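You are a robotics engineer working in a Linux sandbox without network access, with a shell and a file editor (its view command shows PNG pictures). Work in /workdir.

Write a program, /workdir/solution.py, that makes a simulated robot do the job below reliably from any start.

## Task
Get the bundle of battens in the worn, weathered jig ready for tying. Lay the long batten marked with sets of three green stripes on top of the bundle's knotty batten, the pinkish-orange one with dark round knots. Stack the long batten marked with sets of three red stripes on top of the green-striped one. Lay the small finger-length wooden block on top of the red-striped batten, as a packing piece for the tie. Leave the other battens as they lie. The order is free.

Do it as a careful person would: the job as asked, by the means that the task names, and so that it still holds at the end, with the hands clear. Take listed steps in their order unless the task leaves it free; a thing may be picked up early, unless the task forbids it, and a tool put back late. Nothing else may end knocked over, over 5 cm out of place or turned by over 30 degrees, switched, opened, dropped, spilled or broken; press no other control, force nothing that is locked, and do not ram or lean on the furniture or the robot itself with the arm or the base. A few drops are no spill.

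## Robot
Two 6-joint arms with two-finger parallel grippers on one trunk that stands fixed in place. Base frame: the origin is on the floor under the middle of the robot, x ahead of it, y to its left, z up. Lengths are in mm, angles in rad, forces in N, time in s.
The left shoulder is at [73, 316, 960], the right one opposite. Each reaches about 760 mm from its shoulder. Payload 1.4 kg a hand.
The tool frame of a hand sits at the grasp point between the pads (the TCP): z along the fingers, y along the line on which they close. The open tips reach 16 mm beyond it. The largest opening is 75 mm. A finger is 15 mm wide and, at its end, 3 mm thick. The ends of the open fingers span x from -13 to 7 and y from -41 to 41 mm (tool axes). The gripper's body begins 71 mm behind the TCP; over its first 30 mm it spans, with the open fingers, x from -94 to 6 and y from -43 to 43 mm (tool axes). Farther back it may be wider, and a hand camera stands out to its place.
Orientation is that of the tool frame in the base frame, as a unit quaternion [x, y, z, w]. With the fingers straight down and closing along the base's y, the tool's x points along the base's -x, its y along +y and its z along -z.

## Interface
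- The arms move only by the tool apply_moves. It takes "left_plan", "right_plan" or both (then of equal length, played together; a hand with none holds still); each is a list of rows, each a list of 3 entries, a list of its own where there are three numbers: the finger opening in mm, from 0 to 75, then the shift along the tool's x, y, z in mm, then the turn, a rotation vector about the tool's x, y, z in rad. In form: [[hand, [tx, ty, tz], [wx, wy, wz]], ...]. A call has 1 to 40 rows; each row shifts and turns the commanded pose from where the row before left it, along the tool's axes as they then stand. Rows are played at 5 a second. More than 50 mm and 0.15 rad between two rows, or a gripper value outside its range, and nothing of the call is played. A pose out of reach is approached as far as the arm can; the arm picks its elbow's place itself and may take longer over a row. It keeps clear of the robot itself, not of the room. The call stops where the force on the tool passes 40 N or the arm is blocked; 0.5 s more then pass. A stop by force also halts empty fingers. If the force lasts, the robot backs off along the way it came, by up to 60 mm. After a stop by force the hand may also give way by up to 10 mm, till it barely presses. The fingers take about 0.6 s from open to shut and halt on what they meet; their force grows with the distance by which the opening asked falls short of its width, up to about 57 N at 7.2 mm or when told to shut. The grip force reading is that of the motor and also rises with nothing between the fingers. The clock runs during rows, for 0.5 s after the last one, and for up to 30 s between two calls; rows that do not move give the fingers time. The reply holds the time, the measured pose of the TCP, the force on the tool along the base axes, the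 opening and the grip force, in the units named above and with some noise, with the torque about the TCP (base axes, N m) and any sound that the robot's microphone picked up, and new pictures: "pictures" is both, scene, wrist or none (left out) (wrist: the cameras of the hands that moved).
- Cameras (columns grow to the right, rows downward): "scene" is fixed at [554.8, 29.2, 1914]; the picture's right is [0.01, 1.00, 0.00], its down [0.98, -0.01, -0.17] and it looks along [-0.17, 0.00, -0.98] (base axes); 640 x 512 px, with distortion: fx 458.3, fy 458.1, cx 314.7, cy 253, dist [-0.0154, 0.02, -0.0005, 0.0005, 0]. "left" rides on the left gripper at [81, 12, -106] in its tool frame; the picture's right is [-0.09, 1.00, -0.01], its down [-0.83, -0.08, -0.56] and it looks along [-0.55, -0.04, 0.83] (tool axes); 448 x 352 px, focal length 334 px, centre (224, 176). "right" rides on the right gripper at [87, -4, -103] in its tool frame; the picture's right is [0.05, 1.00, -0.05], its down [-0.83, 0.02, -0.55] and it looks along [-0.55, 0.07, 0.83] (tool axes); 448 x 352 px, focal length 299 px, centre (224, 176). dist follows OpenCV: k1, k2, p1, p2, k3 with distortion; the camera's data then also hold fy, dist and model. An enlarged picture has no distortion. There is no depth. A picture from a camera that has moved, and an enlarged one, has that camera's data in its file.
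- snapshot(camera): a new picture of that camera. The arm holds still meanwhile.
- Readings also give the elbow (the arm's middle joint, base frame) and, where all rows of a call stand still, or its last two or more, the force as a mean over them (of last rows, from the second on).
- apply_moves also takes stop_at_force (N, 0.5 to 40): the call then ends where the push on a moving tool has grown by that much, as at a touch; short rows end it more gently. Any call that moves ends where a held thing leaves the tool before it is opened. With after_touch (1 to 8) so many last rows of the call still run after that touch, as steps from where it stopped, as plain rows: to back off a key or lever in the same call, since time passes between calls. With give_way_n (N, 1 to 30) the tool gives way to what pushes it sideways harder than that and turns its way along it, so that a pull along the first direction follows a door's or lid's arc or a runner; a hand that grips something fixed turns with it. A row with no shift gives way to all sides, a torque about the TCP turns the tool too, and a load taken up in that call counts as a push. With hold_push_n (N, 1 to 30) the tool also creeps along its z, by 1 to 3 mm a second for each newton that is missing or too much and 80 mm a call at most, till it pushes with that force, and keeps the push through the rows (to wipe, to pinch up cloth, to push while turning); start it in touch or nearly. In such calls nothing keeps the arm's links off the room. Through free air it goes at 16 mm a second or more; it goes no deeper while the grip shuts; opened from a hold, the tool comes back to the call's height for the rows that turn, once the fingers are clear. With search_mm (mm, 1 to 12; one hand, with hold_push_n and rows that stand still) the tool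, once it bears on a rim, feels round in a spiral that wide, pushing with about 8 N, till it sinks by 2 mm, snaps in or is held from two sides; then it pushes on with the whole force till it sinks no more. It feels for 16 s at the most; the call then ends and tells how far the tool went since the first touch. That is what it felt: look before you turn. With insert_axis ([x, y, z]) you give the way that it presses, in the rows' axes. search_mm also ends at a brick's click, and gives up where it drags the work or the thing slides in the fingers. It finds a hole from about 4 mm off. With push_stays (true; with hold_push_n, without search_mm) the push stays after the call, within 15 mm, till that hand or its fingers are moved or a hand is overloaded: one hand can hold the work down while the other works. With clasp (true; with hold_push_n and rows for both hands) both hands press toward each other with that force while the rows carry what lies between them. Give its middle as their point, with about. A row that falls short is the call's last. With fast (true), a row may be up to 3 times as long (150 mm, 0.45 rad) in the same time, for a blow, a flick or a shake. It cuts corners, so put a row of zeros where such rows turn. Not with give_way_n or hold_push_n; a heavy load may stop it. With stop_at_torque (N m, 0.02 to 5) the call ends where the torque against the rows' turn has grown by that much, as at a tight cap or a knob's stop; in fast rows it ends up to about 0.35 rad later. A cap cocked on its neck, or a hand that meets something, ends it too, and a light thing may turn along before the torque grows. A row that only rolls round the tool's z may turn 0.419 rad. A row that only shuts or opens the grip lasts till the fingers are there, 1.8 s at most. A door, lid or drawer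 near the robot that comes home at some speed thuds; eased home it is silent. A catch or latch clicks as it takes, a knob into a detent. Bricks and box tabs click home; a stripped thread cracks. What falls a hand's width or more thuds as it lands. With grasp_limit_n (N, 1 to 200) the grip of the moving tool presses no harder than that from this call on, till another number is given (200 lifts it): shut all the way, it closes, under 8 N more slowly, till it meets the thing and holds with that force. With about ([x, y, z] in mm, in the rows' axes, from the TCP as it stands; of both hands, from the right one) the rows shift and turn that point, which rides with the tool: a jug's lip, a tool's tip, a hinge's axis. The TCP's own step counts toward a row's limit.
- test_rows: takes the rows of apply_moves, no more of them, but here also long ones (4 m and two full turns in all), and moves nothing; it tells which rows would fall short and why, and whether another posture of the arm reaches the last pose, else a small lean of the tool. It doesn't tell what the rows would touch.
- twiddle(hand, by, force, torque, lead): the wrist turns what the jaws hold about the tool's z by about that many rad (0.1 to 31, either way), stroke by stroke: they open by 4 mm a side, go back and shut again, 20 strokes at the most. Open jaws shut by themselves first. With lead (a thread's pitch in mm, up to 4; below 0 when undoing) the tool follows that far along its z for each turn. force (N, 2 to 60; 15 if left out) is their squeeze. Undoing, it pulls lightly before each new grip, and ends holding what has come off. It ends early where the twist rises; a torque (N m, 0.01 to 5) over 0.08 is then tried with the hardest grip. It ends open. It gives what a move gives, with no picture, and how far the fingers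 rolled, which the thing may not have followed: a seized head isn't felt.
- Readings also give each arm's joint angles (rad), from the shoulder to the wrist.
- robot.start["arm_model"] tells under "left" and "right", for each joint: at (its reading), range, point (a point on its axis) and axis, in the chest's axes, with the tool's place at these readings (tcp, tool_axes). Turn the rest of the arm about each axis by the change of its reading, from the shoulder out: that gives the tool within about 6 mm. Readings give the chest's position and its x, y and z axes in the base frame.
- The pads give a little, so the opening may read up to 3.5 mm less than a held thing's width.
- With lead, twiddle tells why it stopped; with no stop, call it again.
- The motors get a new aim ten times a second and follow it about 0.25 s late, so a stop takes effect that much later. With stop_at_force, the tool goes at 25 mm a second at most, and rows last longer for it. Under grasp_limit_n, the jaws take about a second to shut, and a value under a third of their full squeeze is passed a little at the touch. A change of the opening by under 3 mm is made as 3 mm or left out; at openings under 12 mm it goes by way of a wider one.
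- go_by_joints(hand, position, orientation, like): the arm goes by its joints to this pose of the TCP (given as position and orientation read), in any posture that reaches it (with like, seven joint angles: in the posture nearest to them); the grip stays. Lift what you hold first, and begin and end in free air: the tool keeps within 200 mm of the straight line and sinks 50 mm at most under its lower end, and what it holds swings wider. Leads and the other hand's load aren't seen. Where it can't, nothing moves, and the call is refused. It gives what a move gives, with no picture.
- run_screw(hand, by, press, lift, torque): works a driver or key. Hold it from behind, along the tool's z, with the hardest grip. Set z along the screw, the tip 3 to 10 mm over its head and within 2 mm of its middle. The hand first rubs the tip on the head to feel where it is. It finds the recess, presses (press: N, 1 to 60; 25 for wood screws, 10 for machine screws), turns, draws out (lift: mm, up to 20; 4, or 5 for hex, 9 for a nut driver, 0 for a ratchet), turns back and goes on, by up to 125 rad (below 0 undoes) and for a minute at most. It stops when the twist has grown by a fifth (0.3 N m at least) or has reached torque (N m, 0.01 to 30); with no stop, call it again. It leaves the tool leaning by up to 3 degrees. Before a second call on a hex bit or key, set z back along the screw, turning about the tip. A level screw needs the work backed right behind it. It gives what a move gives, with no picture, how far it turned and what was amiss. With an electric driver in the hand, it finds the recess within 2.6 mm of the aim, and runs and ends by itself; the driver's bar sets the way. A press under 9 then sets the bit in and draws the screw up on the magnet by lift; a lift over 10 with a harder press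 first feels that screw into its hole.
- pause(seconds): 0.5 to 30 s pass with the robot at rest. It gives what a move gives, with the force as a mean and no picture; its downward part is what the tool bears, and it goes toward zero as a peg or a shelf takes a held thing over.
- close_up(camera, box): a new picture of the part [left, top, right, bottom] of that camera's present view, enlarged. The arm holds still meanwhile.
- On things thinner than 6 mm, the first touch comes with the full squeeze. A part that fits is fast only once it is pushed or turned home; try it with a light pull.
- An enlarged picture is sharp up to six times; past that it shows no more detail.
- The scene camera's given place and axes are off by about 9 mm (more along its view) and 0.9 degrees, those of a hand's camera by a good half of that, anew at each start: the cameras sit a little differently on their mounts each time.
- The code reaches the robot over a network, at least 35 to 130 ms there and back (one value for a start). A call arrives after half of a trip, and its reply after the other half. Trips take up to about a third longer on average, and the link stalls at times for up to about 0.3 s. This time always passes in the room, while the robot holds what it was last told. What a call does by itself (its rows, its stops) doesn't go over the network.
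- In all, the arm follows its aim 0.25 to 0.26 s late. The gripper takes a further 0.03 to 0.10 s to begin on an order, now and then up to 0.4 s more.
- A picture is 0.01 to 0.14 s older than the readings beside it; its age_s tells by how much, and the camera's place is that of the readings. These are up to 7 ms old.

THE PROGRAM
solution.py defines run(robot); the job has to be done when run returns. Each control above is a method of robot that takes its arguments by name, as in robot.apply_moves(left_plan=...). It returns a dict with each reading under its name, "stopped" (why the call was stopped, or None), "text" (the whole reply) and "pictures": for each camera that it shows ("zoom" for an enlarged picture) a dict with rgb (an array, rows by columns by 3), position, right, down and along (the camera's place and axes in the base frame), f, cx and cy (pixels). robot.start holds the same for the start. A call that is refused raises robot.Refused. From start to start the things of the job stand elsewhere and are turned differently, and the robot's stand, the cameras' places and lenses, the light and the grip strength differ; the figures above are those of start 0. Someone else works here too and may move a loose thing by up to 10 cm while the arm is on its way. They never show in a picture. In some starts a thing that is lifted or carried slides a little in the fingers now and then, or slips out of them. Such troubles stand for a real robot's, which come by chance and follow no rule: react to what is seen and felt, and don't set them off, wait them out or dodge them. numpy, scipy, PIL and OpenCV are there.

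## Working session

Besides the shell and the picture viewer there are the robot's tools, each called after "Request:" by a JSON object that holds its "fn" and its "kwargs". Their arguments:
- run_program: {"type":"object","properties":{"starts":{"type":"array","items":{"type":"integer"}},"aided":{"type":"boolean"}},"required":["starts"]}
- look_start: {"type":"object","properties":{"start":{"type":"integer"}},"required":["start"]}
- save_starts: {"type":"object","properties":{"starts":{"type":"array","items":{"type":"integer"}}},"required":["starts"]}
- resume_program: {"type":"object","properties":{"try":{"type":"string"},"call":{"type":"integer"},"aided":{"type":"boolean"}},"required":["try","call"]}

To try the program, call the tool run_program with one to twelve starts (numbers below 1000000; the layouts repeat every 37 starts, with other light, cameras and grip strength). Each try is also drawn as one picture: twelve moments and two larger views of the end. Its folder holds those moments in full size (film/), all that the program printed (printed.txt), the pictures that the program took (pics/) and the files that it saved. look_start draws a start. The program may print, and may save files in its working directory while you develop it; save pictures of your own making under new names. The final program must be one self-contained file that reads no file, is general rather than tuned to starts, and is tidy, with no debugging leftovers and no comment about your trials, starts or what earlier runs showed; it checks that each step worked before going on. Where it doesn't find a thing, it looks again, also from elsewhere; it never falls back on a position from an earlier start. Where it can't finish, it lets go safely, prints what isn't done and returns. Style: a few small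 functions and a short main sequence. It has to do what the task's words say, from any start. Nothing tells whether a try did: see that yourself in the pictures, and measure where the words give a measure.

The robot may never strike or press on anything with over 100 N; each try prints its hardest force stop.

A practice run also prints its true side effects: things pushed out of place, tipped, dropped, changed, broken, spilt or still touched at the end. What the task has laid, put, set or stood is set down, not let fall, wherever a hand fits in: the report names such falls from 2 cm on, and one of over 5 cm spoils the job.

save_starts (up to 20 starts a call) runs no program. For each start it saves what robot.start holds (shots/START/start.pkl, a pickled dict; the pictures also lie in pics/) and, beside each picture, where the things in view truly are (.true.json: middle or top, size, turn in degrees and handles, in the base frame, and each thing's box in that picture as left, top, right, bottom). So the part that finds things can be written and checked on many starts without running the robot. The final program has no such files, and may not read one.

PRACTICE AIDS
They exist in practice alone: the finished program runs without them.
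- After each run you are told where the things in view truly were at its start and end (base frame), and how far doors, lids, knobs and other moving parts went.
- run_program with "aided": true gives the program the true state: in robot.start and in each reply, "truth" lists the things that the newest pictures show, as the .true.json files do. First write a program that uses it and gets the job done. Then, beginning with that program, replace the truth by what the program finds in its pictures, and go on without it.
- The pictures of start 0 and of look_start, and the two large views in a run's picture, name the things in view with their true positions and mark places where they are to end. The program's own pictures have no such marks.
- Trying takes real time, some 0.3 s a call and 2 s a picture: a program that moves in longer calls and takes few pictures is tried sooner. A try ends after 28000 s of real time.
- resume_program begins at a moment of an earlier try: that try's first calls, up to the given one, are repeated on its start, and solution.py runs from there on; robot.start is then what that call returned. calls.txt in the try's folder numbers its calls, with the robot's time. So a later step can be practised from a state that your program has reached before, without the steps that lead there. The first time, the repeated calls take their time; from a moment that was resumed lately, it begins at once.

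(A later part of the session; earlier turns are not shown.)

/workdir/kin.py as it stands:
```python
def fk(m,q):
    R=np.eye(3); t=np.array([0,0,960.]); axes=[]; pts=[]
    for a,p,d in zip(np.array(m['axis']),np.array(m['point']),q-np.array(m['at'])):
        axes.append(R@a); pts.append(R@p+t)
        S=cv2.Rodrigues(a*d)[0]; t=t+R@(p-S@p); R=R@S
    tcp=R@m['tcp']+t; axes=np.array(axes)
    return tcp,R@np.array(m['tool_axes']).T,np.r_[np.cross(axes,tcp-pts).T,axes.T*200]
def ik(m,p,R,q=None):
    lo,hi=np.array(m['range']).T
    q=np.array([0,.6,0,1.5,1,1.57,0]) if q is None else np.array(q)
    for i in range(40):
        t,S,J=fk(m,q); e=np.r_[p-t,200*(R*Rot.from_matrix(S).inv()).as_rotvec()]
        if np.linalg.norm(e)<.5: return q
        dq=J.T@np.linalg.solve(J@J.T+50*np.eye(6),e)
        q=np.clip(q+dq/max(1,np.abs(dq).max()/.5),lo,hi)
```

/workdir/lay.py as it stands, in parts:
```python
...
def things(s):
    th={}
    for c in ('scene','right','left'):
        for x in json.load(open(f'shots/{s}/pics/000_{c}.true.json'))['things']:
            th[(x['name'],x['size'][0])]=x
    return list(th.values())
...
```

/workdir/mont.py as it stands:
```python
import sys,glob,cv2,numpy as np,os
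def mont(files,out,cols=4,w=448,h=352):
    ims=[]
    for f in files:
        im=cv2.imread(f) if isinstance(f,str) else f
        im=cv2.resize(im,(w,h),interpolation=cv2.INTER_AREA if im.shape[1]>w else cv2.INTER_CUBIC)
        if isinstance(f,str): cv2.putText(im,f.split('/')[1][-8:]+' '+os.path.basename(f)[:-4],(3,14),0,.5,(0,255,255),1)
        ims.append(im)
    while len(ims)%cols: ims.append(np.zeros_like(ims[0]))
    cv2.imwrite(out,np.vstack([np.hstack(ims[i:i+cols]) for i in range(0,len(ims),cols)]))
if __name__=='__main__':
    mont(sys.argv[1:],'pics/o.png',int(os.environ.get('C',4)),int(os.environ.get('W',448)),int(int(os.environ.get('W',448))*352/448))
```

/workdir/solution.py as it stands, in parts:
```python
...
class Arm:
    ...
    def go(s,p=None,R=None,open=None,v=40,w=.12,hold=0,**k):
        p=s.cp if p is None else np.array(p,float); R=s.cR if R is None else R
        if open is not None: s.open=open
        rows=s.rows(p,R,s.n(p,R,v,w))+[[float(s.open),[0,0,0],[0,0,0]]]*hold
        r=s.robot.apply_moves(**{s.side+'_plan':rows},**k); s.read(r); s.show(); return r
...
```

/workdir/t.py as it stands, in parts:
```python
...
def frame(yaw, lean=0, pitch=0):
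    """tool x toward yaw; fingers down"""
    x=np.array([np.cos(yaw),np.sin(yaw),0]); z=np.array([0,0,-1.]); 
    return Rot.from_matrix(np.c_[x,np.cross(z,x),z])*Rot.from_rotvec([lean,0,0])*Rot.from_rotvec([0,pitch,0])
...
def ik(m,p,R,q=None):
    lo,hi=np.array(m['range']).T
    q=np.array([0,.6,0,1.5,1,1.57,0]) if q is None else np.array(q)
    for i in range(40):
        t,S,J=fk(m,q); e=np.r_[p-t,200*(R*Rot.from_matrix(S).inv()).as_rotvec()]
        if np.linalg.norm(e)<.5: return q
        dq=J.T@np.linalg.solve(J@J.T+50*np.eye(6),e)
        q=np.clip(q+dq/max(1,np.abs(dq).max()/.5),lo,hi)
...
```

View /workdir/pics/o.png

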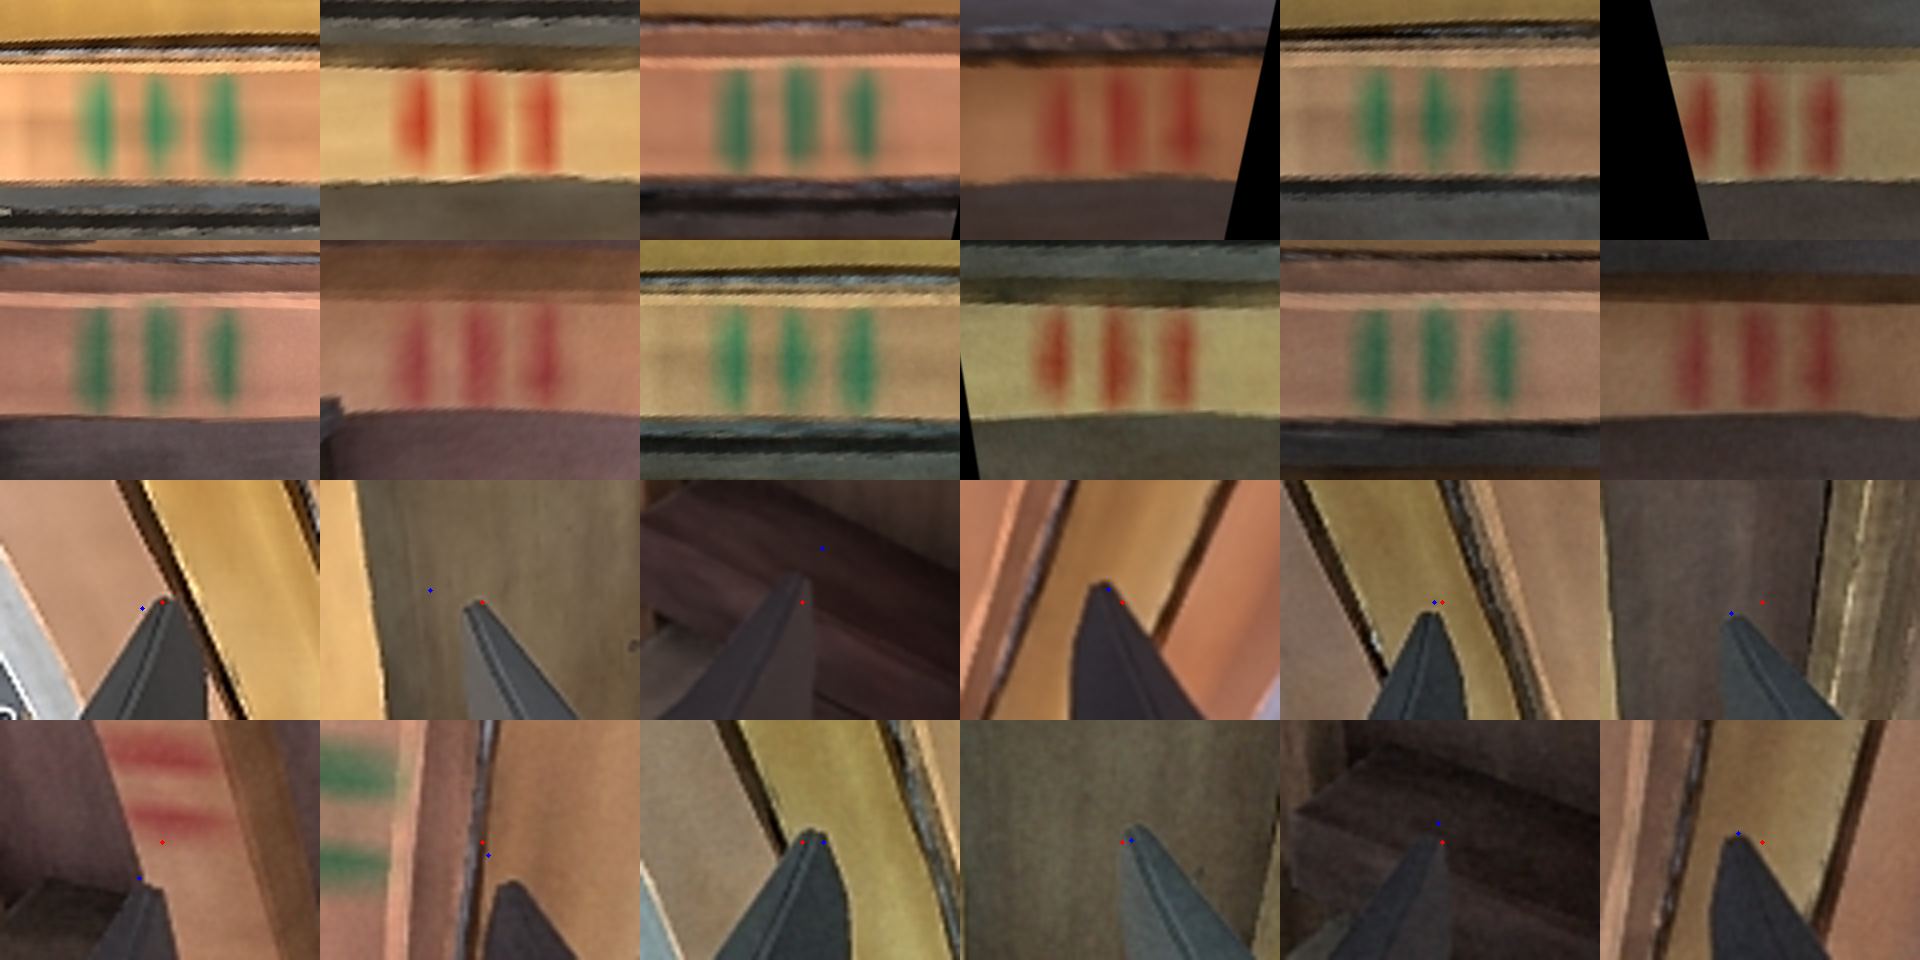

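```bash
cd /workdir; cat lib0.py kin.py - > t.py <<'E'
from lay import things
d=pickle.load(open('shots/0/start.pkl','rb')); M=d['arm_model']
for m in M.values(): m['range'][3][0]=.2
def need(side,p,yaw,pitch):
    u=np.array([np.cos(yaw),np.sin(yaw),0])
    for l in range(0,60,2):
        R=Rot.from_rotvec(u*np.radians(l))*frame(yaw,0,np.radians(-pitch))
        if ik(M[side],p-R.apply([0,0,16]),R) is not None: return l
    return 99
print(frame(-np.pi/2,0,-.26).apply([82,0,-106]))
for pitch in (0,10,15,20,25):
    A=[]
    for s in range(37):
        t={x['name'][:3]:x for x in things(s)}; row=[]
        for n,dz in (('gre',-6),('red',-6),('kno',38),('kno',75)):
            a=np.radians(t[n]['yaw']); u=np.array([np.cos(a),np.sin(a),0]); c=np.array(t[n]['centre'])+[0,0,dz]
            row+=[need('left',c,a,pitch),need('right',c+525*u,a,pitch)]
        A.append(row)
    A=np.array(A); print(pitch,'mean',A.mean(0),'max',A.max(0),'red sorted',np.sort(A[:,2:4].max(1))[-10:])
E
python t.py
```

```text
[   0.  -106.5   81.4]
0 mean [ 0.6  3.4  7.4 13.1  0.   0.1  0.1  0.5] max [ 8 14 34 44  0  2  2  6] red sorted [20 20 22 22 24 28 28 34 40 44]
10 mean [0.2 1.3 5.6 9.4 0.  0.  0.  0. ] max [ 4 10 28 40  0  0  0  0] red sorted [16 16 18 20 20 22 24 28 36 40]
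15 mean [0.1 0.8 5.  7.9 0.  0.  0.  0. ] max [ 2  8 28 38  0  0  0  0] red sorted [14 16 18 18 18 20 20 28 32 38]
20 mean [0.1 0.3 4.5 6.8 0.  0.  0.  0. ] max [ 2  6 26 36  0  0  0  0] red sorted [12 14 16 18 18 18 18 26 30 36]
25 mean [0.  0.2 4.1 6.1 0.  0.  0.  0. ] max [ 0  4 24 34  0  0  0  0] red sorted [12 14 16 16 16 16 18 24 30 34]
```

```bash
cd /workdir; mkdir -p src; cat > src/a_head.py <<'E'
"""Stack the green- and the red-striped batten on the knotty one, and lay the block on top.

Each hand measures with its own camera what it is about to touch, so the errors of its readings cancel.
A line is a pair of points on the middle of a batten's top, one as each hand (left, right) measures it.
"""
import itertools

import cv2
import numpy as np
from scipy import ndimage
from scipy.spatial.transform import Rotation

AHEAD, LEFT, UP = np.eye(3)
WIDTH, THICK, BLOCK_LENGTH = 32.0, 22.0, 84.0  # battens and block have the same section
STRIPE_PITCH, SET_SPACING, SET_TO_END = 15.75, 525.0, 125.0
BATTEN_WEIGHT = 5.0
GRIP_DEPTH = 17.0  # fingertips below the top of what they hold
TIP = np.array([0.0, 0.0, 16.0])  # middle of the fingertips in the tool frame
STIFFNESS = np.array([80, 80, 80, 80, 10, 10, 10]) * 1e3  # of the joints, N mm / rad
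TRAVEL_HEIGHT = 995.0  # about the highest that the fingertips get while pointing down
ATTEMPTS = 6


class Failed(Exception):
    """A step did not work."""


def unit(vector):
    return vector / np.linalg.norm(vector)


def turned(vector, degrees):
    return Rotation.from_euler("z", degrees, degrees=True).apply(vector)


def axes_of(line):
    """Level directions of a line: along it to the robot's right, and across it away from the robot."""
    along = unit((line[1] - line[0]) * [1, 1, 0])
    return along, np.cross(UP, along)


def tool_frame(heading, lean=0.0, pitch=0.0):
    """Fingers down with the camera toward heading, then leant sideways and pitched (camera up), in degrees."""
    upright = Rotation.from_matrix(np.c_[heading, np.cross(heading, UP), -UP])
    return upright * Rotation.from_euler("XY", [lean, pitch], degrees=True)


E
cat > src/b_arm.py <<'E'
# ---------------------------------------------------------------- arms

class Hand:
    """One arm. Its poses are those of the fingertips: (point, rotation)."""

    def __init__(self, robot, side):
        self.robot, self.side = robot, side
        self.outward = LEFT if side == "left" else -LEFT
        self.model = {key: np.array(value) for key, value in robot.start["arm_model"][side].items()}
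        self.twist = Rotation.identity()  # true roll beyond the reading
        self.lens = np.zeros(3)  # true place of the camera beyond the given one, tool axes
        self.trim = np.zeros(3)  # added to commands to cancel the tracking error
        self.load, self.opening = 0.0, 75.0
        self.read(robot.start, resync=True)

    def read(self, reply, resync):
        tcp = np.array(reply[f"{self.side}_position"])
        turn = Rotation.from_quat(reply[f"{self.side}_orientation"])
        self.tip, self.turn = tcp + turn.apply(TIP), turn * self.twist
        self.gap = reply[f"{self.side}_opening"]
        if resync:
            self.commanded, self.goal = (tcp, turn), (self.tip, self.turn)
            self.load, self.trim = 0.0, np.zeros(3)

    def forward(self, joints):
        """TCP, orientation and Jacobian at these joint angles."""
        turn, shift, axes, points = np.eye(3), np.array(self.robot.start["chest position"]), [], []
        for axis, point, angle in zip(self.model["axis"], self.model["point"], joints - self.model["at"]):
            axes.append(turn @ axis)
            points.append(turn @ point + shift)
            turn = turn @ cv2.Rodrigues(axis * angle)[0]
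            shift = points[-1] - turn @ point
        tcp = turn @ self.model["tcp"] + shift
        return tcp, Rotation.from_matrix(turn @ self.model["tool_axes"].T), np.c_[np.cross(axes, tcp - points), axes].T

    def command_for(self, point, turn):
        """The TCP pose to command so that the sagging arm comes to this pose; None if out of reach."""
        turn = turn * self.twist.inv()
        tcp = point + self.trim - turn.apply(TIP)
        margin = np.array([0.05, 0.05, 0, 0.25, 0.02, 0.05, 0.04])
        joints = np.array([0, 0.6, 0, 1.5, 1, 1.57, 0])
        for _ in range(25):
            got, got_turn, jacobian = self.forward(joints)
            error = np.r_[tcp - got, 200 * (turn * got_turn.inv()).as_rotvec()]
            if np.linalg.norm(error) < 0.5:
                sag = jacobian @ (jacobian[2] * self.load / STIFFNESS)
                return tcp + sag[:3], Rotation.from_rotvec(sag[3:]) * turn
            jacobian[3:] *= 200
            step = jacobian.T @ np.linalg.solve(jacobian @ jacobian.T + 30 * np.eye(6), error)
            joints += step / max(1, 2 * np.abs(step).max())
            joints = np.clip(joints, self.model["range"][:, 0] + margin, self.model["range"][:, 1] - margin)
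        return None

    def rows_to(self, command, count):
        """Rows for a straight move to a TCP pose, which becomes the commanded one."""
        (start, start_turn), (end, end_turn) = self.commanded, command
        self.commanded = command
        step, spin = (end - start) / count, (start_turn.inv() * end_turn).as_rotvec() / count
        frames = (start_turn * Rotation.from_rotvec(spin * i) for i in range(count))
        return [[self.opening, frame.inv().apply(step).tolist(), spin.tolist()] for frame in frames]

    def view(self):
        """A new picture of this hand's camera, with its place corrected."""
        view = dict(self.robot.snapshot(camera=self.side)["pictures"][self.side])
        fix = self.turn * self.twist * self.turn.inv()
        view.update({axis: fix.apply(view[axis]) for axis in ("right", "down", "along")})
        view["position"] = self.tip + fix.apply(view["position"] - self.tip) + self.turn.apply(self.lens)
        return view


def move(goals, opening=None, speed=40.0):
    """Move hands together in straight lines to their goals {hand: pose}, at speed mm a row."""
    commands = {hand: hand.command_for(*pose) for hand, pose in goals.items()}
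    if None in commands.values():
        raise Failed("a place is out of reach")
    count = max(max(np.linalg.norm(tcp - hand.commanded[0]), 330 * (turn * hand.commanded[1].inv()).magnitude())
                for hand, (tcp, turn) in commands.items()) // speed + 1
    plans = {}
    for hand, command in commands.items():
        hand.goal, hand.opening = goals[hand], hand.opening if opening is None else float(opening)
        rest = [[hand.opening, [0, 0, 0], [0, 0, 0]]]
        plans[f"{hand.side}_plan"] = hand.rows_to(command, min(int(count), 39)) + rest
    reply = hand.robot.apply_moves(**plans)
    trouble = reply["stopped"] or ("short by" in reply["text"] and "it fell short")
    for hand in goals:
        hand.read(reply, resync=bool(trouble))
    if trouble:
        raise Failed(f"a move was stopped: {trouble}")


def shift(hands, offset=0.0, **how):
    """Move hands by an offset from their last goals."""
    move({hand: (hand.goal[0] + offset, hand.goal[1]) for hand in hands}, **how)


def settle(hands, tolerance=1.0):
    """Trim the commands until the readings are at the goals; sideways to the fingers counts most."""
    for _ in range(6):
        errors = [hand.goal[0] - hand.tip for hand in hands]
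        if all(np.linalg.norm(h.turn.inv().apply(e) * [0.2, 1, 0.3]) < tolerance for h, e in zip(hands, errors)):
            return
        for hand, error in zip(hands, errors):
            hand.trim = np.clip(hand.trim + 0.7 * error, -15, 15)
        shift(hands)
    if max(np.linalg.norm(hand.goal[0] - hand.tip) for hand in hands) > 10:
        raise Failed("a hand is held up")


def reach(hands, points, along, **how):
    """Bring the fingertips to points on or over a batten, leaning out no more than the distance needs."""
    spare = 8 * np.cross(UP, along) + 8 * UP
    for lean in range(0, 60, 2):
        turn = tool_frame(along, lean, -15)
        if all(hand.command_for(point + spare, turn) for hand, point in zip(hands, points)):
            break
    move({hand: (point, turn) for hand, point in zip(hands, points)}, **how)


def park(hands):
    """Take the hands up and aside, out of the scene camera's view of the work."""
    for hand in hands:
        rises = ((hand.tip * [1, 1, 0] + z * UP, hand.goal[1]) for z in np.arange(TRAVEL_HEIGHT, hand.tip[2], -10))
        move({hand: next((pose for pose in rises if hand.command_for(*pose)), hand.goal)})
    for ahead, aside in ((330, 350), (170, 520)):
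        move({hand: (ahead * AHEAD + aside * hand.outward + TRAVEL_HEIGHT * UP, tool_frame(-AHEAD)) for hand in hands})


E
cat > src/c_see.py <<'E'
# ---------------------------------------------------------------- pictures

def project(view, points):
    """Pixels (column, row) of points in the base frame."""
    offset = points - view["position"]
    depth = np.maximum(offset @ view["along"], 1.0)
    plane = np.stack([offset @ view["right"], offset @ view["down"]], -1) / depth[..., None]
    radius2 = np.minimum((plane ** 2).sum(-1, keepdims=True), 2.0)
    k1, k2 = view.get("dist", (0, 0))[:2]
    return view["f"] * plane * (1 + k1 * radius2 + k2 * radius2 ** 2) + [view["cx"], view["cy"]]


def top_view(view, origin, along, us, vs):
    """Log colours of the level plane through origin: columns at us along, rows at vs across."""
    points = origin + us[None, :, None] * along + vs[:, None, None] * np.cross(UP, along)
    colours = np.log(view["rgb"].astype(np.float32) + 8)
    return cv2.remap(colours, project(view, points).astype(np.float32), None, cv2.INTER_LINEAR)


def paint(colours, colour):
    """How far each pixel tends to green or to red."""
    return (colours[..., 1] - colours[..., 0]) * (1 if colour == "green" else -1)


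def find_stripes(view, colour, near, along, span):
    """Where a set of three stripes shows on the level of near, within span of it; None if none does."""
    steps = np.arange(-span - 30, span + 31, 2.0)
    plane = paint(top_view(view, near, along, steps, steps), colour)
    best, spot = 0.0, None
    for pitch in STRIPE_PITCH * 1.08 ** np.arange(-4, 5):
        u, v = np.meshgrid(np.arange(-30, 31, 2) / pitch, np.arange(-8, 9, 2) / pitch)
        pattern = np.float32(sum(np.exp(-((u - k) / 0.25) ** 2 - (v / 0.75) ** 4) for k in (-1, 0, 1)))
        pattern -= pattern.mean()
        likeness = cv2.matchTemplate(plane, pattern, cv2.TM_CCOEFF_NORMED)
        strength = cv2.matchTemplate(plane, pattern / (pattern ** 2).sum(), cv2.TM_CCORR)
        _, score, _, (column, row) = cv2.minMaxLoc(likeness * (strength > 0.15))
        if score > max(best, 0.78):
            best, spot = score, near + steps[column + 15] * along + steps[row + 4] * np.cross(UP, along)
    return spot


def range_stripes(view, colour, spot, along):
    """The true middle of the set that shows at spot: its distance follows from the stripes' spacing."""
    us = np.arange(-34, 34.1, 0.25)
    for _ in range(3):
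        profile = paint(top_view(view, spot, along, us, np.arange(-8, 9.0)), colour).mean(0)
        above = np.maximum(profile - np.percentile(profile, [10, 95]).mean(), 0)
        labels, count = ndimage.label(above)
        stripes = np.argsort(ndimage.sum(above, labels, range(1, count + 1)))[-3:] + 1
        middles = np.sort([np.average(us, weights=above * (labels == k)) for k in stripes])
        if len(middles) < 3 or not 0.7 < (middles[2] - middles[1]) / (middles[1] - middles[0]) < 1.4:
            return None
        ray = spot + (middles[0] + middles[2]) / 2 * along - view["position"]
        spot = view["position"] + ray * 2 * STRIPE_PITCH / (middles[2] - middles[0])
    return spot


def find_edges(view, near, along, span):
    """Middle and direction of the batten whose two top edges run past near, within span to the side."""
    vs = np.arange(-span - WIDTH / 2, span + WIDTH / 2 + 0.1, 0.5)
    apart, fits = int(2 * WIDTH) - 2, []
    for angle in np.arange(-9, 9.1, 0.5):
        direction = turned(along, angle)
        profile = top_view(view, near, direction, np.arange(-110, 25, 2.0), vs).mean(1)
        edge = np.sqrt(np.linalg.norm(ndimage.gaussian_filter1d(profile, 1, axis=0, order=1), axis=1))
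        pair = ndimage.gaussian_filter1d(edge[apart:] + edge[:-apart], 1.5)
        fits.append((pair.max(), near + vs[pair.argmax() + apart // 2] * np.cross(UP, direction), direction))
    return max(fits, key=lambda fit: fit[0])[1:]


def find_knots(view, line):
    """How far across from the line, one layer lower, the batten with the dark round knots lies; or None."""
    along, _ = axes_of(line)
    vs = np.arange(-110, 111, 2.0)
    plane = top_view(view, line[0] - THICK * UP, along, np.arange(-600, 600, 2.0), vs)
    plane = cv2.GaussianBlur(plane, (0, 0), 1.5, sigmaY=1)
    ring = np.array([np.roll(plane, step, (0, 1)) for step in ((0, 10), (0, -10), (4, 6), (4, -6), (-4, 6), (-4, -6))])
    darkness = ring[..., 1].min(0) - plane[..., 1]
    on_wood = ((ring[..., 0] - ring[..., 2]).min(0) > 0.25) & (plane[..., 0] - plane[..., 1] > (ring[..., 0] - ring[..., 1]).mean(0))
    score = (darkness * on_wood).max(1) * (np.abs(vs) > 0)
    return vs[score.argmax()] if score.max() > 0.12 else None


def find_fingertip(backdrop, guess):
    """Pixel of the end of the dark finger that rises into the bright backdrop near the guess."""
    patch = cv2.resize(cv2.getRectSubPix(backdrop, (49, 49), tuple(guess)), None, fx=4, fy=4)
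    labels, _ = ndimage.label(patch < (patch.min() + np.percentile(patch[:40], 25)) / 2)
    rows, columns = np.nonzero(labels == np.bincount(labels[-1], weights=labels[-1] > 0).argmax())
    return guess + (np.array([columns[rows < rows.min() + 8].mean(), rows.min()]) + 0.5) / 4 - 24.5


E
cat > t_scene.py <<'E'
exec(open('src/a_head.py').read()+open('src/c_see.py').read())
import pickle
from lay import things
np.set_printoptions(precision=0, suppress=True, linewidth=200)
for s in range(39):
    view=pickle.load(open(f'shots/{s}/start.pkl','rb'))['pictures']['scene']; t={x['name'][:3]:x for x in things(s)}; out=[]
    for col,z in (('green',895),('red',850)):
        x=t[col[:3]]; a=np.radians(x['yaw']); u=np.array([np.cos(a),np.sin(a),0]); c=np.array(x['centre'])+[0,0,11]
        L=[find_stripes(view,col,np.array([500,y,z]),-LEFT,260) for y in (410,-115)]
        out+=[None if p is None else (p-q)[:2] for p,q in zip(L,(c,c+525*u))]
        if col=='green' and all(p is not None for p in L): out.append(('knot',find_knots(view,np.array(L))))
    print(s,*out)
E
python t_scene.py
```

```text
0 [ 3. 17.] [-4. 14.] ('knot', np.float64(34.0)) [ 2. 18.] [-5. 15.]
1 None [-14.   4.] [-9. 14.] [-14.   3.]
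2 [12. -2.] [  5. -10.] ('knot', np.float64(98.0)) [12. -2.] [  7. -12.]
3 [  8. -12.] [  9. -29.] ('knot', np.float64(92.0)) [  9. -13.] [ 10. -30.]
4 [-11.  -2.] [-11.  -4.] ('knot', np.float64(-68.0)) [-12.  -2.] [-10.  -4.]
5 None [-20.  -2.] [-22.  11.] [-18.  -1.]
6 None [-14.   0.] None [-13.  -1.]
7 [ 3. 10.] [8. 3.] ('knot', np.float64(-80.0)) [ 5. 13.] [8. 4.]
8 [20.  5.] [ 12. -15.] ('knot', np.float64(82.0)) [23.  3.] [ 17. -17.]
9 None [-3. -9.] [-6. -7.] [-3. -9.]
10 [-15.  -4.] [-9. -8.] ('knot', np.float64(26.0)) [-14.  -2.] [-10.  -8.]
11 [ -9. -11.] [ -7. -19.] ('knot', np.float64(-88.0)) [-10. -11.] [-13. -22.]
12 [16. -1.] [-0. -3.] ('knot', np.float64(-84.0)) [15.  0.] [ 1. -4.]
13 [-10.  16.] [-14.  10.] ('knot', np.float64(-50.0)) [-11.  17.] [-9.  9.]
14 None [-12.  12.] None [-8. 12.]
15 [ 3. 25.] [-1.  7.] ('knot', np.float64(26.0)) [ 6. 24.] [3. 5.]
16 [-19.  27.] [-15.   5.] ('knot', np.float64(-54.0)) [-15.  26.] [-20.   4.]
17 [ 0. 23.] [-4. 17.] ('knot', np.float64(36.0)) [ 0. 24.] [-4. 18.]
18 [13.  1.] [-1. -7.] ('knot', np.float64(38.0)) [14.  1.] [ 6. -9.]
19 [ 1. 15.] [-5. -1.] ('knot', np.float64(84.0)) [ 0. 15.] [-6. -1.]
20 None [-1. -1.] [-3. -3.] [-2. -0.]
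21 [-11.  20.] [-16.   1.] ('knot', np.float64(-90.0)) [-10.  19.] [-15.   2.]
22 [16. 16.] [11. -0.] ('knot', np.float64(86.0)) [16. 16.] [ 9. -0.]
23 [-8.  9.] [-6.  7.] ('knot', np.float64(86.0)) [-10.   9.] [-8.  7.]
24 [ 6. -8.] [  1. -15.] ('knot', np.float64(30.0)) [ 7. -8.] [  2. -15.]
25 [-10.  12.] None [-9. 12.] None
26 [ 4. -8.] [-8.  2.] ('knot', np.float64(-64.0)) [ 1. -7.] [-11.  -1.]
27 None [17. -7.] [21. -4.] [18. -8.]
28 [ 7. 16.] [ 7. 12.] ('knot', np.float64(-54.0)) [ 5. 17.] [ 8. 12.]
29 [-5. 13.] [-13.   3.] ('knot', np.float64(-46.0)) [-5. 12.] [-15.   4.]
30 [-8. 10.] [-4.  8.] ('knot', np.float64(-54.0)) [-8. 11.] [-4.  9.]
31 [ 5. 31.] [13. 19.] ('knot', np.float64(36.0)) [ 5. 35.] [ 6. 20.]
32 [ 4. 23.] [ 3. 10.] ('knot', np.float64(78.0)) [ 1. 21.] [2. 8.]
33 [-1. 17.] [-4.  5.] ('knot', np.float64(44.0)) [-2. 17.] [-9.  4.]
34 [0. 9.] [ 6. -3.] ('knot', np.float64(30.0)) [ 3. 10.] [ 8. -3.]
35 [-3. 12.] [-12.   1.] ('knot', np.float64(110.0)) [-1. 10.] [-9.  0.]
36 [-8.  3.] [-14. -13.] ('knot', np.float64(78.0)) [-8.  4.] [-12. -14.]
37 [ 7. 31.] [-0. 10.] ('knot', np.float64(76.0)) [ 8. 30.] [ 3. 11.]
38 [-9. 23.] [-8.  4.] ('knot', np.float64(-84.0)) [-7. 24.] [-6.  5.]
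```

```bash
cd /workdir; python - <<'E'
s=open('src/c_see.py').read()
a=s.index('def find_knots'); b=s.index('def find_fingertip')
s=s[:a]+'''def find_knot(view, near, along):
    """The clearest dark round knot on bright wood, on the level of near and within a bundle's width of it."""
    us, vs = np.arange(-400, 400, 2.0), np.arange(-90, 91, 2.0)
    plane = cv2.GaussianBlur(top_view(view, near, along, us, vs), (0, 0), 1)
    plain = ndimage.median_filter(plane, (1, 31, 1))
    dark = (plain - plane).mean(-1)
    u, v = np.meshgrid(np.arange(-30, 31, 2), np.arange(-12, 13, 2))
    likeness = cv2.matchTemplate(dark, np.float32(np.exp(-(u / 10) ** 2 - (v / 6) ** 2)), cv2.TM_CCOEFF_NORMED)
    red = plain[..., 0]
    likeness *= ((dark > 0.12) & (red > np.percentile(red, 90) - 0.3))[6:-6, 15:-15]
    _, score, _, (column, row) = cv2.minMaxLoc(likeness)
    DBG.append((score,dark,likeness))
    return near + us[column + 15] * along + vs[row + 6] * np.cross(UP, along) if score > 0.8 else None


'''+s[b:]
open('src/c_see.py','w').write(s)
E
cat > t.py <<'E'
exec(open('src/a_head.py').read()+open('src/c_see.py').read())
import pickle
from lay import things
from mont import mont
DBG=[];ims=[]
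for s in range(39):
    view=pickle.load(open(f'shots/{s}/start.pkl','rb'))['pictures']['scene']; t={x['name'][:3]:x for x in things(s)}
    x=t['gre']; a=np.radians(x['yaw']); u=np.array([np.cos(a),np.sin(a),0]); c=np.array(x['centre'])+[0,0,11]
    p=find_stripes(view,'green',c+525*u,u,80)
    if p is None: continue
    near=p-400*u-22*UP
    k=find_knot(view,near,u); sc,dark,lk=DBG[-1]
    other=lk[20:].max()
    print(s,None if k is None else (round((k-near)@u),round((k-near)@np.cross(UP,u))),round(sc,2),'other %.2f'%other,end=' | ')
E
python t.py
```

```text
0 (-328, -60) 0.96 other 0.68 | 1 (-340, -60) 0.94 other 0.71 | 2 None 0.71 other 0.65 | 3 (-340, -70) 0.97 other 0.68 | 4 (-324, -70) 0.95 other 0.66 | 5 (-324, -70) 0.97 other 0.49 | 6 (-346, -66) 0.96 other 0.56 | 7 (-332, -70) 0.96 other 0.60 | 8 (-338, -58) 0.97 other 0.44 | 9 (-322, -70) 0.96 other 0.67 | 10 (248, -68) 0.93 other 0.65 | 11 (248, -66) 0.84 other 0.82 | 12 (-322, -46) 0.97 other 0.53 | 13 (-328, -64) 0.95 other 0.45 | 14 (-334, -60) 0.96 other 0.62 | 15 (-338, -64) 0.96 other 0.83 | 16 (-350, -72) 0.97 other 0.77 | 17 (248, -64) 0.87 other 0.43 | 18 (246, -62) 0.93 other 0.62 | 19 (-340, -56) 0.96 other 0.76 | 20 (248, -66) 0.93 other 0.58 | 21 (-350, -60) 0.97 other 0.55 | 22 (244, -66) 0.9 other 0.40 | 23 (-332, -70) 0.96 other 0.81 | 24 (-326, -58) 0.96 other 0.80 | 26 (250, -60) 0.96 other 0.41 | 27 (-326, -60) 0.96 other 0.57 | 28 (-334, -68) 0.95 other 0.48 | 29 (-328, -56) 0.95 other 0.66 | 30 (-326, -72) 0.95 other 0.66 | 31 (-336, -76) 0.97 other 0.69 | 32 (-336, -66) 0.97 other 0.48 | 33 (-336, -62) 0.96 other 0.63 | 34 (158, -50) 0.86 other 0.63 | 35 (-338, -58) 0.95 other 0.65 | 36 (-340, -58) 0.96 other 0.61 | 37 (-348, -62) 0.95 other 0.58 | 38 (244, -64) 0.81 other 0.54 | 
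```

```bash
cd /workdir; python - <<'E'
s=open('src/c_see.py').read()
s=s.replace("    DBG.append((score,dark,likeness))\n","").replace("if score > 0.8 else None","if score > 0.87 else None").replace("np.arange(-400, 400, 2.0)","np.arange(-330, 100, 2.0)")
open('src/c_see.py','w').write(s)
E
cat > src/d_batten.py <<'E'
def scene_view(robot, near, span):
    """The scene camera's enlarged picture of the surroundings of a point."""
    scene = robot.start["pictures"]["scene"]
    corners = project(scene, near + span * np.array([[1, 1, 0], [1, -1, 0], [-1, 1, 0], [-1, -1, 0]]))
    size = np.array(scene["rgb"].shape[1::-1])
    low = np.clip(corners.min(0), 0, size - 120)
    box = np.r_[low, np.clip(corners.max(0), low + 120, size)]
    return robot.close_up(camera="scene", box=box.astype(int).tolist())["pictures"]["zoom"]


def search_views(hand, near, span):
    """Pictures of an area: the scene camera's, then the hand's from one place after another."""
    yield scene_view(hand.robot, near, span)
    for (ahead, pitch), aside in itertools.product(((380, -5), (520, -20)), (0, -0.6, 0.6)):
        pose = np.array([ahead, near[1] + aside * span, TRAVEL_HEIGHT]), tool_frame(-AHEAD, 0, pitch)
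        if hand.command_for(*pose):
            move({hand: pose})
            yield hand.view()


def first_found(finds, what):
    """The first of the finds that is not None."""
    for found in finds:
        if found is not None:
            return found
    raise Failed(f"{what} is not to be seen")


# ---------------------------------------------------------------- battens

def hover(hands, points, along, height):
    """Hold open hands over points of a batten, set back so that their cameras see them."""
    reach(hands, [point + height * (UP + along) for point in points], along, opening=75)


def search_batten(hands, colour, level):
    """A rough line through the two sets of stripes that are nearest to the hands."""
    park(hands)
    line, near = [], np.array([500.0, 400.0, level])
    for hand in hands:
        views = search_views(hand, near, SET_SPACING / 2)
        line.append(first_found((find_stripes(view, colour, near, -LEFT, SET_SPACING / 2) for view in views),
                                f"the {colour}-striped batten"))
        near = line[0] - SET_SPACING * LEFT
    move({hand: (330 * AHEAD + 350 * hand.outward + TRAVEL_HEIGHT * UP, tool_frame(-AHEAD)) for hand in hands})
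    return np.array(line)


def sight_stripes(hand, colour, near, along):
    """The middle of the batten's top at the stripes, and its direction, as this hand's camera sees them."""
    view = hand.view()
    spot = find_stripes(view, colour, near, along, 130)
    spot = None if spot is None else range_stripes(view, colour, spot, along)
    if spot is None:
        raise Failed(f"the {hand.side} hand does not see the {colour} stripes")
    return find_edges(view, spot, along, 3)


def measure_batten(hands, colour, line, heights):
    """The line through a batten's stripes, looked at from these heights in turn."""
    for height in heights:
        along, _ = axes_of(line)
        hover(hands, line, along, height)
        line = np.array([sight_stripes(hand, colour, point, along)[0] for hand, point in zip(hands, line)])
    return line


def calibrate(hands, line):
    """Over the green batten: correct each camera by its own fingertips, and each hand's roll by the batten."""
    along, across = axes_of(line)
    backdrops = []
    for aside in (0, -25, -50):
        hover(hands, line + aside * across, along, 40)
        backdrops.append([hand.view()["rgb"][..., 0] for hand in hands])
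    hover(hands, line, along, 40)
    for hand, point, backdrop in zip(hands, line, np.max(backdrops, 0).astype(np.float32)):
        view = hand.view()
        tips = hand.tip + hand.turn.apply([[5, -39, 0], [5, 39, 0]])
        seen = [find_fingertip(backdrop, guess) for guess in project(view, tips)]
        fit = optimize.least_squares(lambda offset: np.ravel(project(view, tips - offset) - seen), np.zeros(3))
        print('cal', hand.side, hand.turn.inv().apply(fit.x), fit.fun)  # DBG
        if np.linalg.norm(fit.x) < 15 and np.abs(fit.fun).max() < 2.5:
            hand.lens += hand.turn.inv().apply(fit.x)
        _, direction = sight_stripes(hand, "green", point, along)
        hand.twist *= Rotation.from_rotvec([0, 0, np.cross(along, direction)[2]])
        print('twist', np.degrees(hand.twist.as_rotvec()))  # DBG


def knot_search(hand, point, along):
    """What the hand finds of knots from one place over the bundle after another."""
    for back, aside in itertools.product((-60, 40, 200), (-45, 0, 45)):
        hover([hand], [point + back * along + aside * np.cross(UP, along)], along, 80)
        yield find_knot(hand.view(), point + back * along - THICK * UP, along)


def find_knotty(hands, green):
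    """The line of the knotty batten beside the green one's."""
    along, across = axes_of(green)
    knots = np.array([first_found(knot_search(hand, point, along), "a knot") for hand, point in zip(hands, green)])
    print('knots', (knots - green) @ np.c_[along, across])  # DBG
    line = green + np.outer((knots - green) @ across, across) - THICK * UP
    for span in (14, 5):
        hover(hands, line, along, 42)
        line = np.array([find_edges(hand.view(), point, along, span)[0] for hand, point in zip(hands, line)])
        print('knotty', line.ravel())  # DBG
    return line


def check_hold(hands):
    if not all(THICK - 5 < hand.gap < WIDTH + 10 for hand in hands):
        raise Failed("the fingers do not hold it")


def take_batten(hands, line):
    along, _ = axes_of(line)
    reach(hands, line + 12 * UP, along, opening=48, speed=15)
    settle(hands, 1.5)
    middles = line - THICK / 2 * UP
    reach(hands, middles + hands[0].turn.apply([0, 0, GRIP_DEPTH - THICK / 2]), along, speed=8)
    settle(hands, 1.5)
    shift(hands, opening=0)
    check_hold(hands)


def carry_batten(hands, target):
    """Lift the held batten, carry it over the target line and set it down there."""
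    along, _ = axes_of(target)
    start = np.array([hand.tip for hand in hands])
    rest = target + (THICK - GRIP_DEPTH) * UP
    lengthwise = (rest - start) @ along
    rest -= np.outer(lengthwise - lengthwise.mean(), along)
    rise = max((rest - start)[:, 2].mean(), 0) + 18
    hands[0].load = BATTEN_WEIGHT  # the left hand holds the middle
    for points, speed, tolerance in ((start + rise * UP, 10, 2), (rest + 18 * UP, 12, 1.5), (rest + 7 * UP, 4, 0.8)):
        reach(hands, points, along, speed=speed)
        settle(hands, tolerance)
        check_hold(hands)
    set_down(hands)


def set_down(hands):
    """Lower what the hands hold by the last millimetres, until they press lightly, and let go."""
    for hand in hands:
        hand.load = -1.0
    shift(hands, -7 * UP, speed=4)
    shift(hands, opening=WIDTH + 14)
    for hand in hands:
        hand.load, hand.trim = 0.0, np.zeros(3)
    shift(hands, 35 * UP, speed=10)


def lay_batten(hands, colour, line, target):
    """Lay a batten on the target line, again if need be, until it is seen to lie there. Gives its new line."""
    _, across = axes_of(target)
    for _ in range(ATTEMPTS):
        error = line - target - THICK * UP
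        print('error', colour, error @ np.c_[axes_of(target)[0], across, UP])  # DBG
        if np.abs(error @ across).max() < 3 and np.abs(error @ UP).max() < 9:
            return line
        take_batten(hands, line)
        carry_batten(hands, target)
        line = measure_batten(hands, colour, target + THICK * UP, (30,))
    raise Failed(f"the {colour}-striped batten does not lie in its place")


E
cat > src/f_main.py <<'E'
def run(robot):
    hands = Hand(robot, "left"), Hand(robot, "right")
    green = measure_batten(hands, "green", search_batten(hands, "green", TRAVEL_HEIGHT - 100), (95,))
    calibrate(hands, green)
    green = measure_batten(hands, "green", green, (40,))
    knotty = find_knotty(hands, green)
    green = lay_batten(hands, "green", measure_batten(hands, "green", green, (30,)), knotty)
    red = measure_batten(hands, "red", search_batten(hands, "red", knotty[0, 2] - THICK), (120, 50))
    red = lay_batten(hands, "red", red, green)
    park(hands)
E
cat > src/z_dev.py <<'E'


# ---- development harness
import pickle, traceback
np.set_printoptions(precision=1, suppress=True, linewidth=200)
_run = run; _move = move; _view = Hand.view; VIEWS = []; _scene = scene_view
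def _v(self):
    v = _view(self); VIEWS.append(dict(v, side=self.side, tip=self.tip, turn=self.turn.as_quat(), gap=self.gap)); print('view', len(VIEWS) - 1, self.side); return v
Hand.view = _v
def scene_view(*a):
    v = _scene(*a); VIEWS.append(dict(v, side='scene')); print('view', len(VIEWS) - 1, 'scene'); return v
def move(goals, **k):
    import sys
    f = sys._getframe(1); names = []
    while f and f.f_code.co_name != 'run': names.append(f.f_code.co_name); f = f.f_back
    try: _move(goals, **k)
    finally:
        print('  mv', '<'.join(names[:3]), *[f"| {h.side[0]} {goals[h][0]} e{h.tip - goals[h][0]} r{np.degrees((h.turn * goals[h][1].inv()).as_rotvec())} ln{np.degrees(np.arcsin(goals[h][1].as_matrix()[2, 1])):.0f} g{h.gap}" for h in goals])
def run(robot):
    import io, contextlib
    out = io.StringIO()
    try:
        with contextlib.redirect_stdout(out): _run(robot)
    except Exception: out.write(traceback.format_exc())
    open('log.txt', 'w').write(out.getvalue()); pickle.dump(VIEWS, open('views.pkl', 'wb'))
    print('\n'.join(l for l in out.getvalue().replace('\n [', ' [').splitlines() if not l.startswith(('  mv', 'view')))[-700:])
E
cat > build.sh <<'E'
#!/bin/bash
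cd /workdir
if [ "$1" = final ]; then cat src/[a-y]_*.py | grep -v '# DBG' > solution.py; else cat src/*.py > solution.py; fi
python -c "import solution" && wc -l solution.py
E
chmod +x build.sh; sed -i 's/from scipy import ndimage/from scipy import ndimage, optimize/' src/a_head.py; ./build.sh
```

```text
467 solution.py
```

Request:
{"fn": "run_program", "kwargs": {"starts": [0,35]}}

```text
start 0: the program ran to its end; ended at 82 s after 90 calls; force stops 0; side effects: none; picture: runs/008_start0/film.png
truly, at the start (base frame, mm): green-marked batten middle [553.0, 357.0, 887.0], turned -96.0 degrees; knotty batten middle [484.0, 351.0, 865.0], turned -97.0 degrees; red-marked batten middle [612.0, 342.0, 843.0], turned -96.0 degrees; short batten end middle [561.0, -351.0, 783.0], turned 26.0 degrees; wooden batten middle [484.0, 355.0, 843.0], turned -97.0 degrees; wooden batten middle [517.0, 351.0, 865.0], turned -97.0 degrees; wooden batten middle [516.0, 348.0, 843.0], turned -97.0 degrees; wooden batten middle [551.0, 359.0, 865.0], turned -97.0 degrees; wooden batten middle [549.0, 340.0, 843.0], turned -97.0 degrees
truly, at the end (base frame, mm): green-marked batten middle [489.0, 362.0, 887.0], turned -97.0 degrees; knotty batten middle [484.0, 351.0, 865.0], turned -97.0 degrees; red-marked batten middle [612.0, 342.0, 843.0], turned -96.0 degrees; short batten end middle [561.0, -351.0, 783.0], turned 26.0 degrees; wooden batten middle [551.0, 359.0, 865.0], turned -97.0 degrees; wooden batten middle [549.0, 340.0, 843.0], turned -97.0 degrees; wooden batten middle [516.0, 351.0, 865.0], turned -97.0 degrees; wooden batten middle [516.0, 348.0, 843.0], turned -97.0 degrees; wooden batten middle [484.0, 355.0, 843.0],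 turned -97.0 degrees; wooden batten middle [814.0, 274.0, 783.0], turned -99.0 degrees; wooden batten middle [841.0, 363.0, 805.0], turned -99.0 degrees; wooden batten middle [879.0, 292.0, 783.0], turned -99.0 degrees; wooden batten middle [910.0, 305.0, 805.0], turned -100.0 degrees; wooden batten middle [947.0, 350.0, 827.0], turned -98.0 degrees; wooden batten middle [890.0, 440.0, 805.0], turned -100.0 degrees; wooden batten middle [953.0, 280.0, 783.0], turned -96.0 degrees
 [-1.  75.9  0.7]]
error green [[ 2.   1.4  0.5] [ 1.7 -0.4  2.1]]
error red [[  2.4 126.1 -66.5] [  0.6 134.8 -69.9]]
Traceback (most recent call last):
  File "solution.py", line 464, in run
    with contextlib.redirect_stdout(out): _run(robot)
                                          ~~~~^^^^^^^
  File "solution.py", line 440, in run
    red = lay_batten(hands, "red", red, green)
  File "solution.py", line 426, in lay_batten
    take_batten(hands, line)
    ~~~~~~~~~~~^^^^^^^^^^^^^
  File "solution.py", line 383, in take_batten
    settle(hands, 1.5)
    ~~~~~~^^^^^^^^^^^^
  File "solution.py", line 153, in settle
    raise Failed("a hand is held up")
<run_path>.Failed: a hand is held up

start 35: the program ran to its end; ended at 152 s after 146 calls; force stops 0; side effects: none; picture: runs/008_start35/film.png
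truly, at the start (base frame, mm): green-marked batten middle [565.0, 368.0, 882.0], turned -96.0 degrees; knotty batten middle [495.0, 362.0, 860.0], turned -97.0 degrees; red-marked batten middle [697.0, 378.0, 838.0], turned -101.0 degrees; short batten end middle [418.0, -215.0, 778.0], turned 42.0 degrees; wooden batten middle [496.0, 366.0, 838.0], turned -97.0 degrees; wooden batten middle [528.0, 362.0, 860.0], turned -97.0 degrees; wooden batten middle [528.0, 359.0, 838.0], turned -97.0 degrees; wooden batten middle [562.0, 370.0, 860.0], turned -97.0 degrees; wooden batten middle [560.0, 351.0, 838.0], turned -97.0 degrees
truly, at the end (base frame, mm): green-marked batten middle [496.0, 377.0, 882.0], turned -97.0 degrees; knotty batten middle [493.0, 363.0, 860.0], turned -97.0 degrees; red-marked batten middle [496.0, 374.0, 904.0], turned -97.0 degrees; short batten end middle [418.0, -215.0, 778.0], turned 42.0 degrees; wooden batten middle [496.0, 366.0, 838.0], turned -97.0 degrees; wooden batten middle [527.0, 363.0, 860.0], turned -97.0 degrees; wooden batten middle [561.0, 370.0, 860.0], turned -97.0 degrees
cal left [ 5.7 -0.8 -1.9] [-0.   0.1  0.  -0.1]
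twist [ 0.   0.  -1.5]
cal right [-0.4  0.3 -5.3] [ 0. -0. -0.  0.]
twist [0.  0.  1.5]
knots [[-202.  -64.] [-156.  -70.]]
knotty [ 499.1  386.9  865.5  438.6 -144.2  868.3]
knotty [ 499.1  386.9  865.5  436.1 -143.9  868.3]
error green [[-2.9 64.9  0.2] [-0.9 76.  -0.1]]
error green [[ 0.4 -1.   0.8] [ 0.6  0.1  0.5]]
error red [[-28.8 201.  -65. ] [-31.1 162.  -67.7]]
error red [[ 3.  -4.  -0.1] [ 2.8 -5.  -0.1]]
error red [[-1.  -1.5  0.1] [ 0.8 -1.  -0.3]]
```

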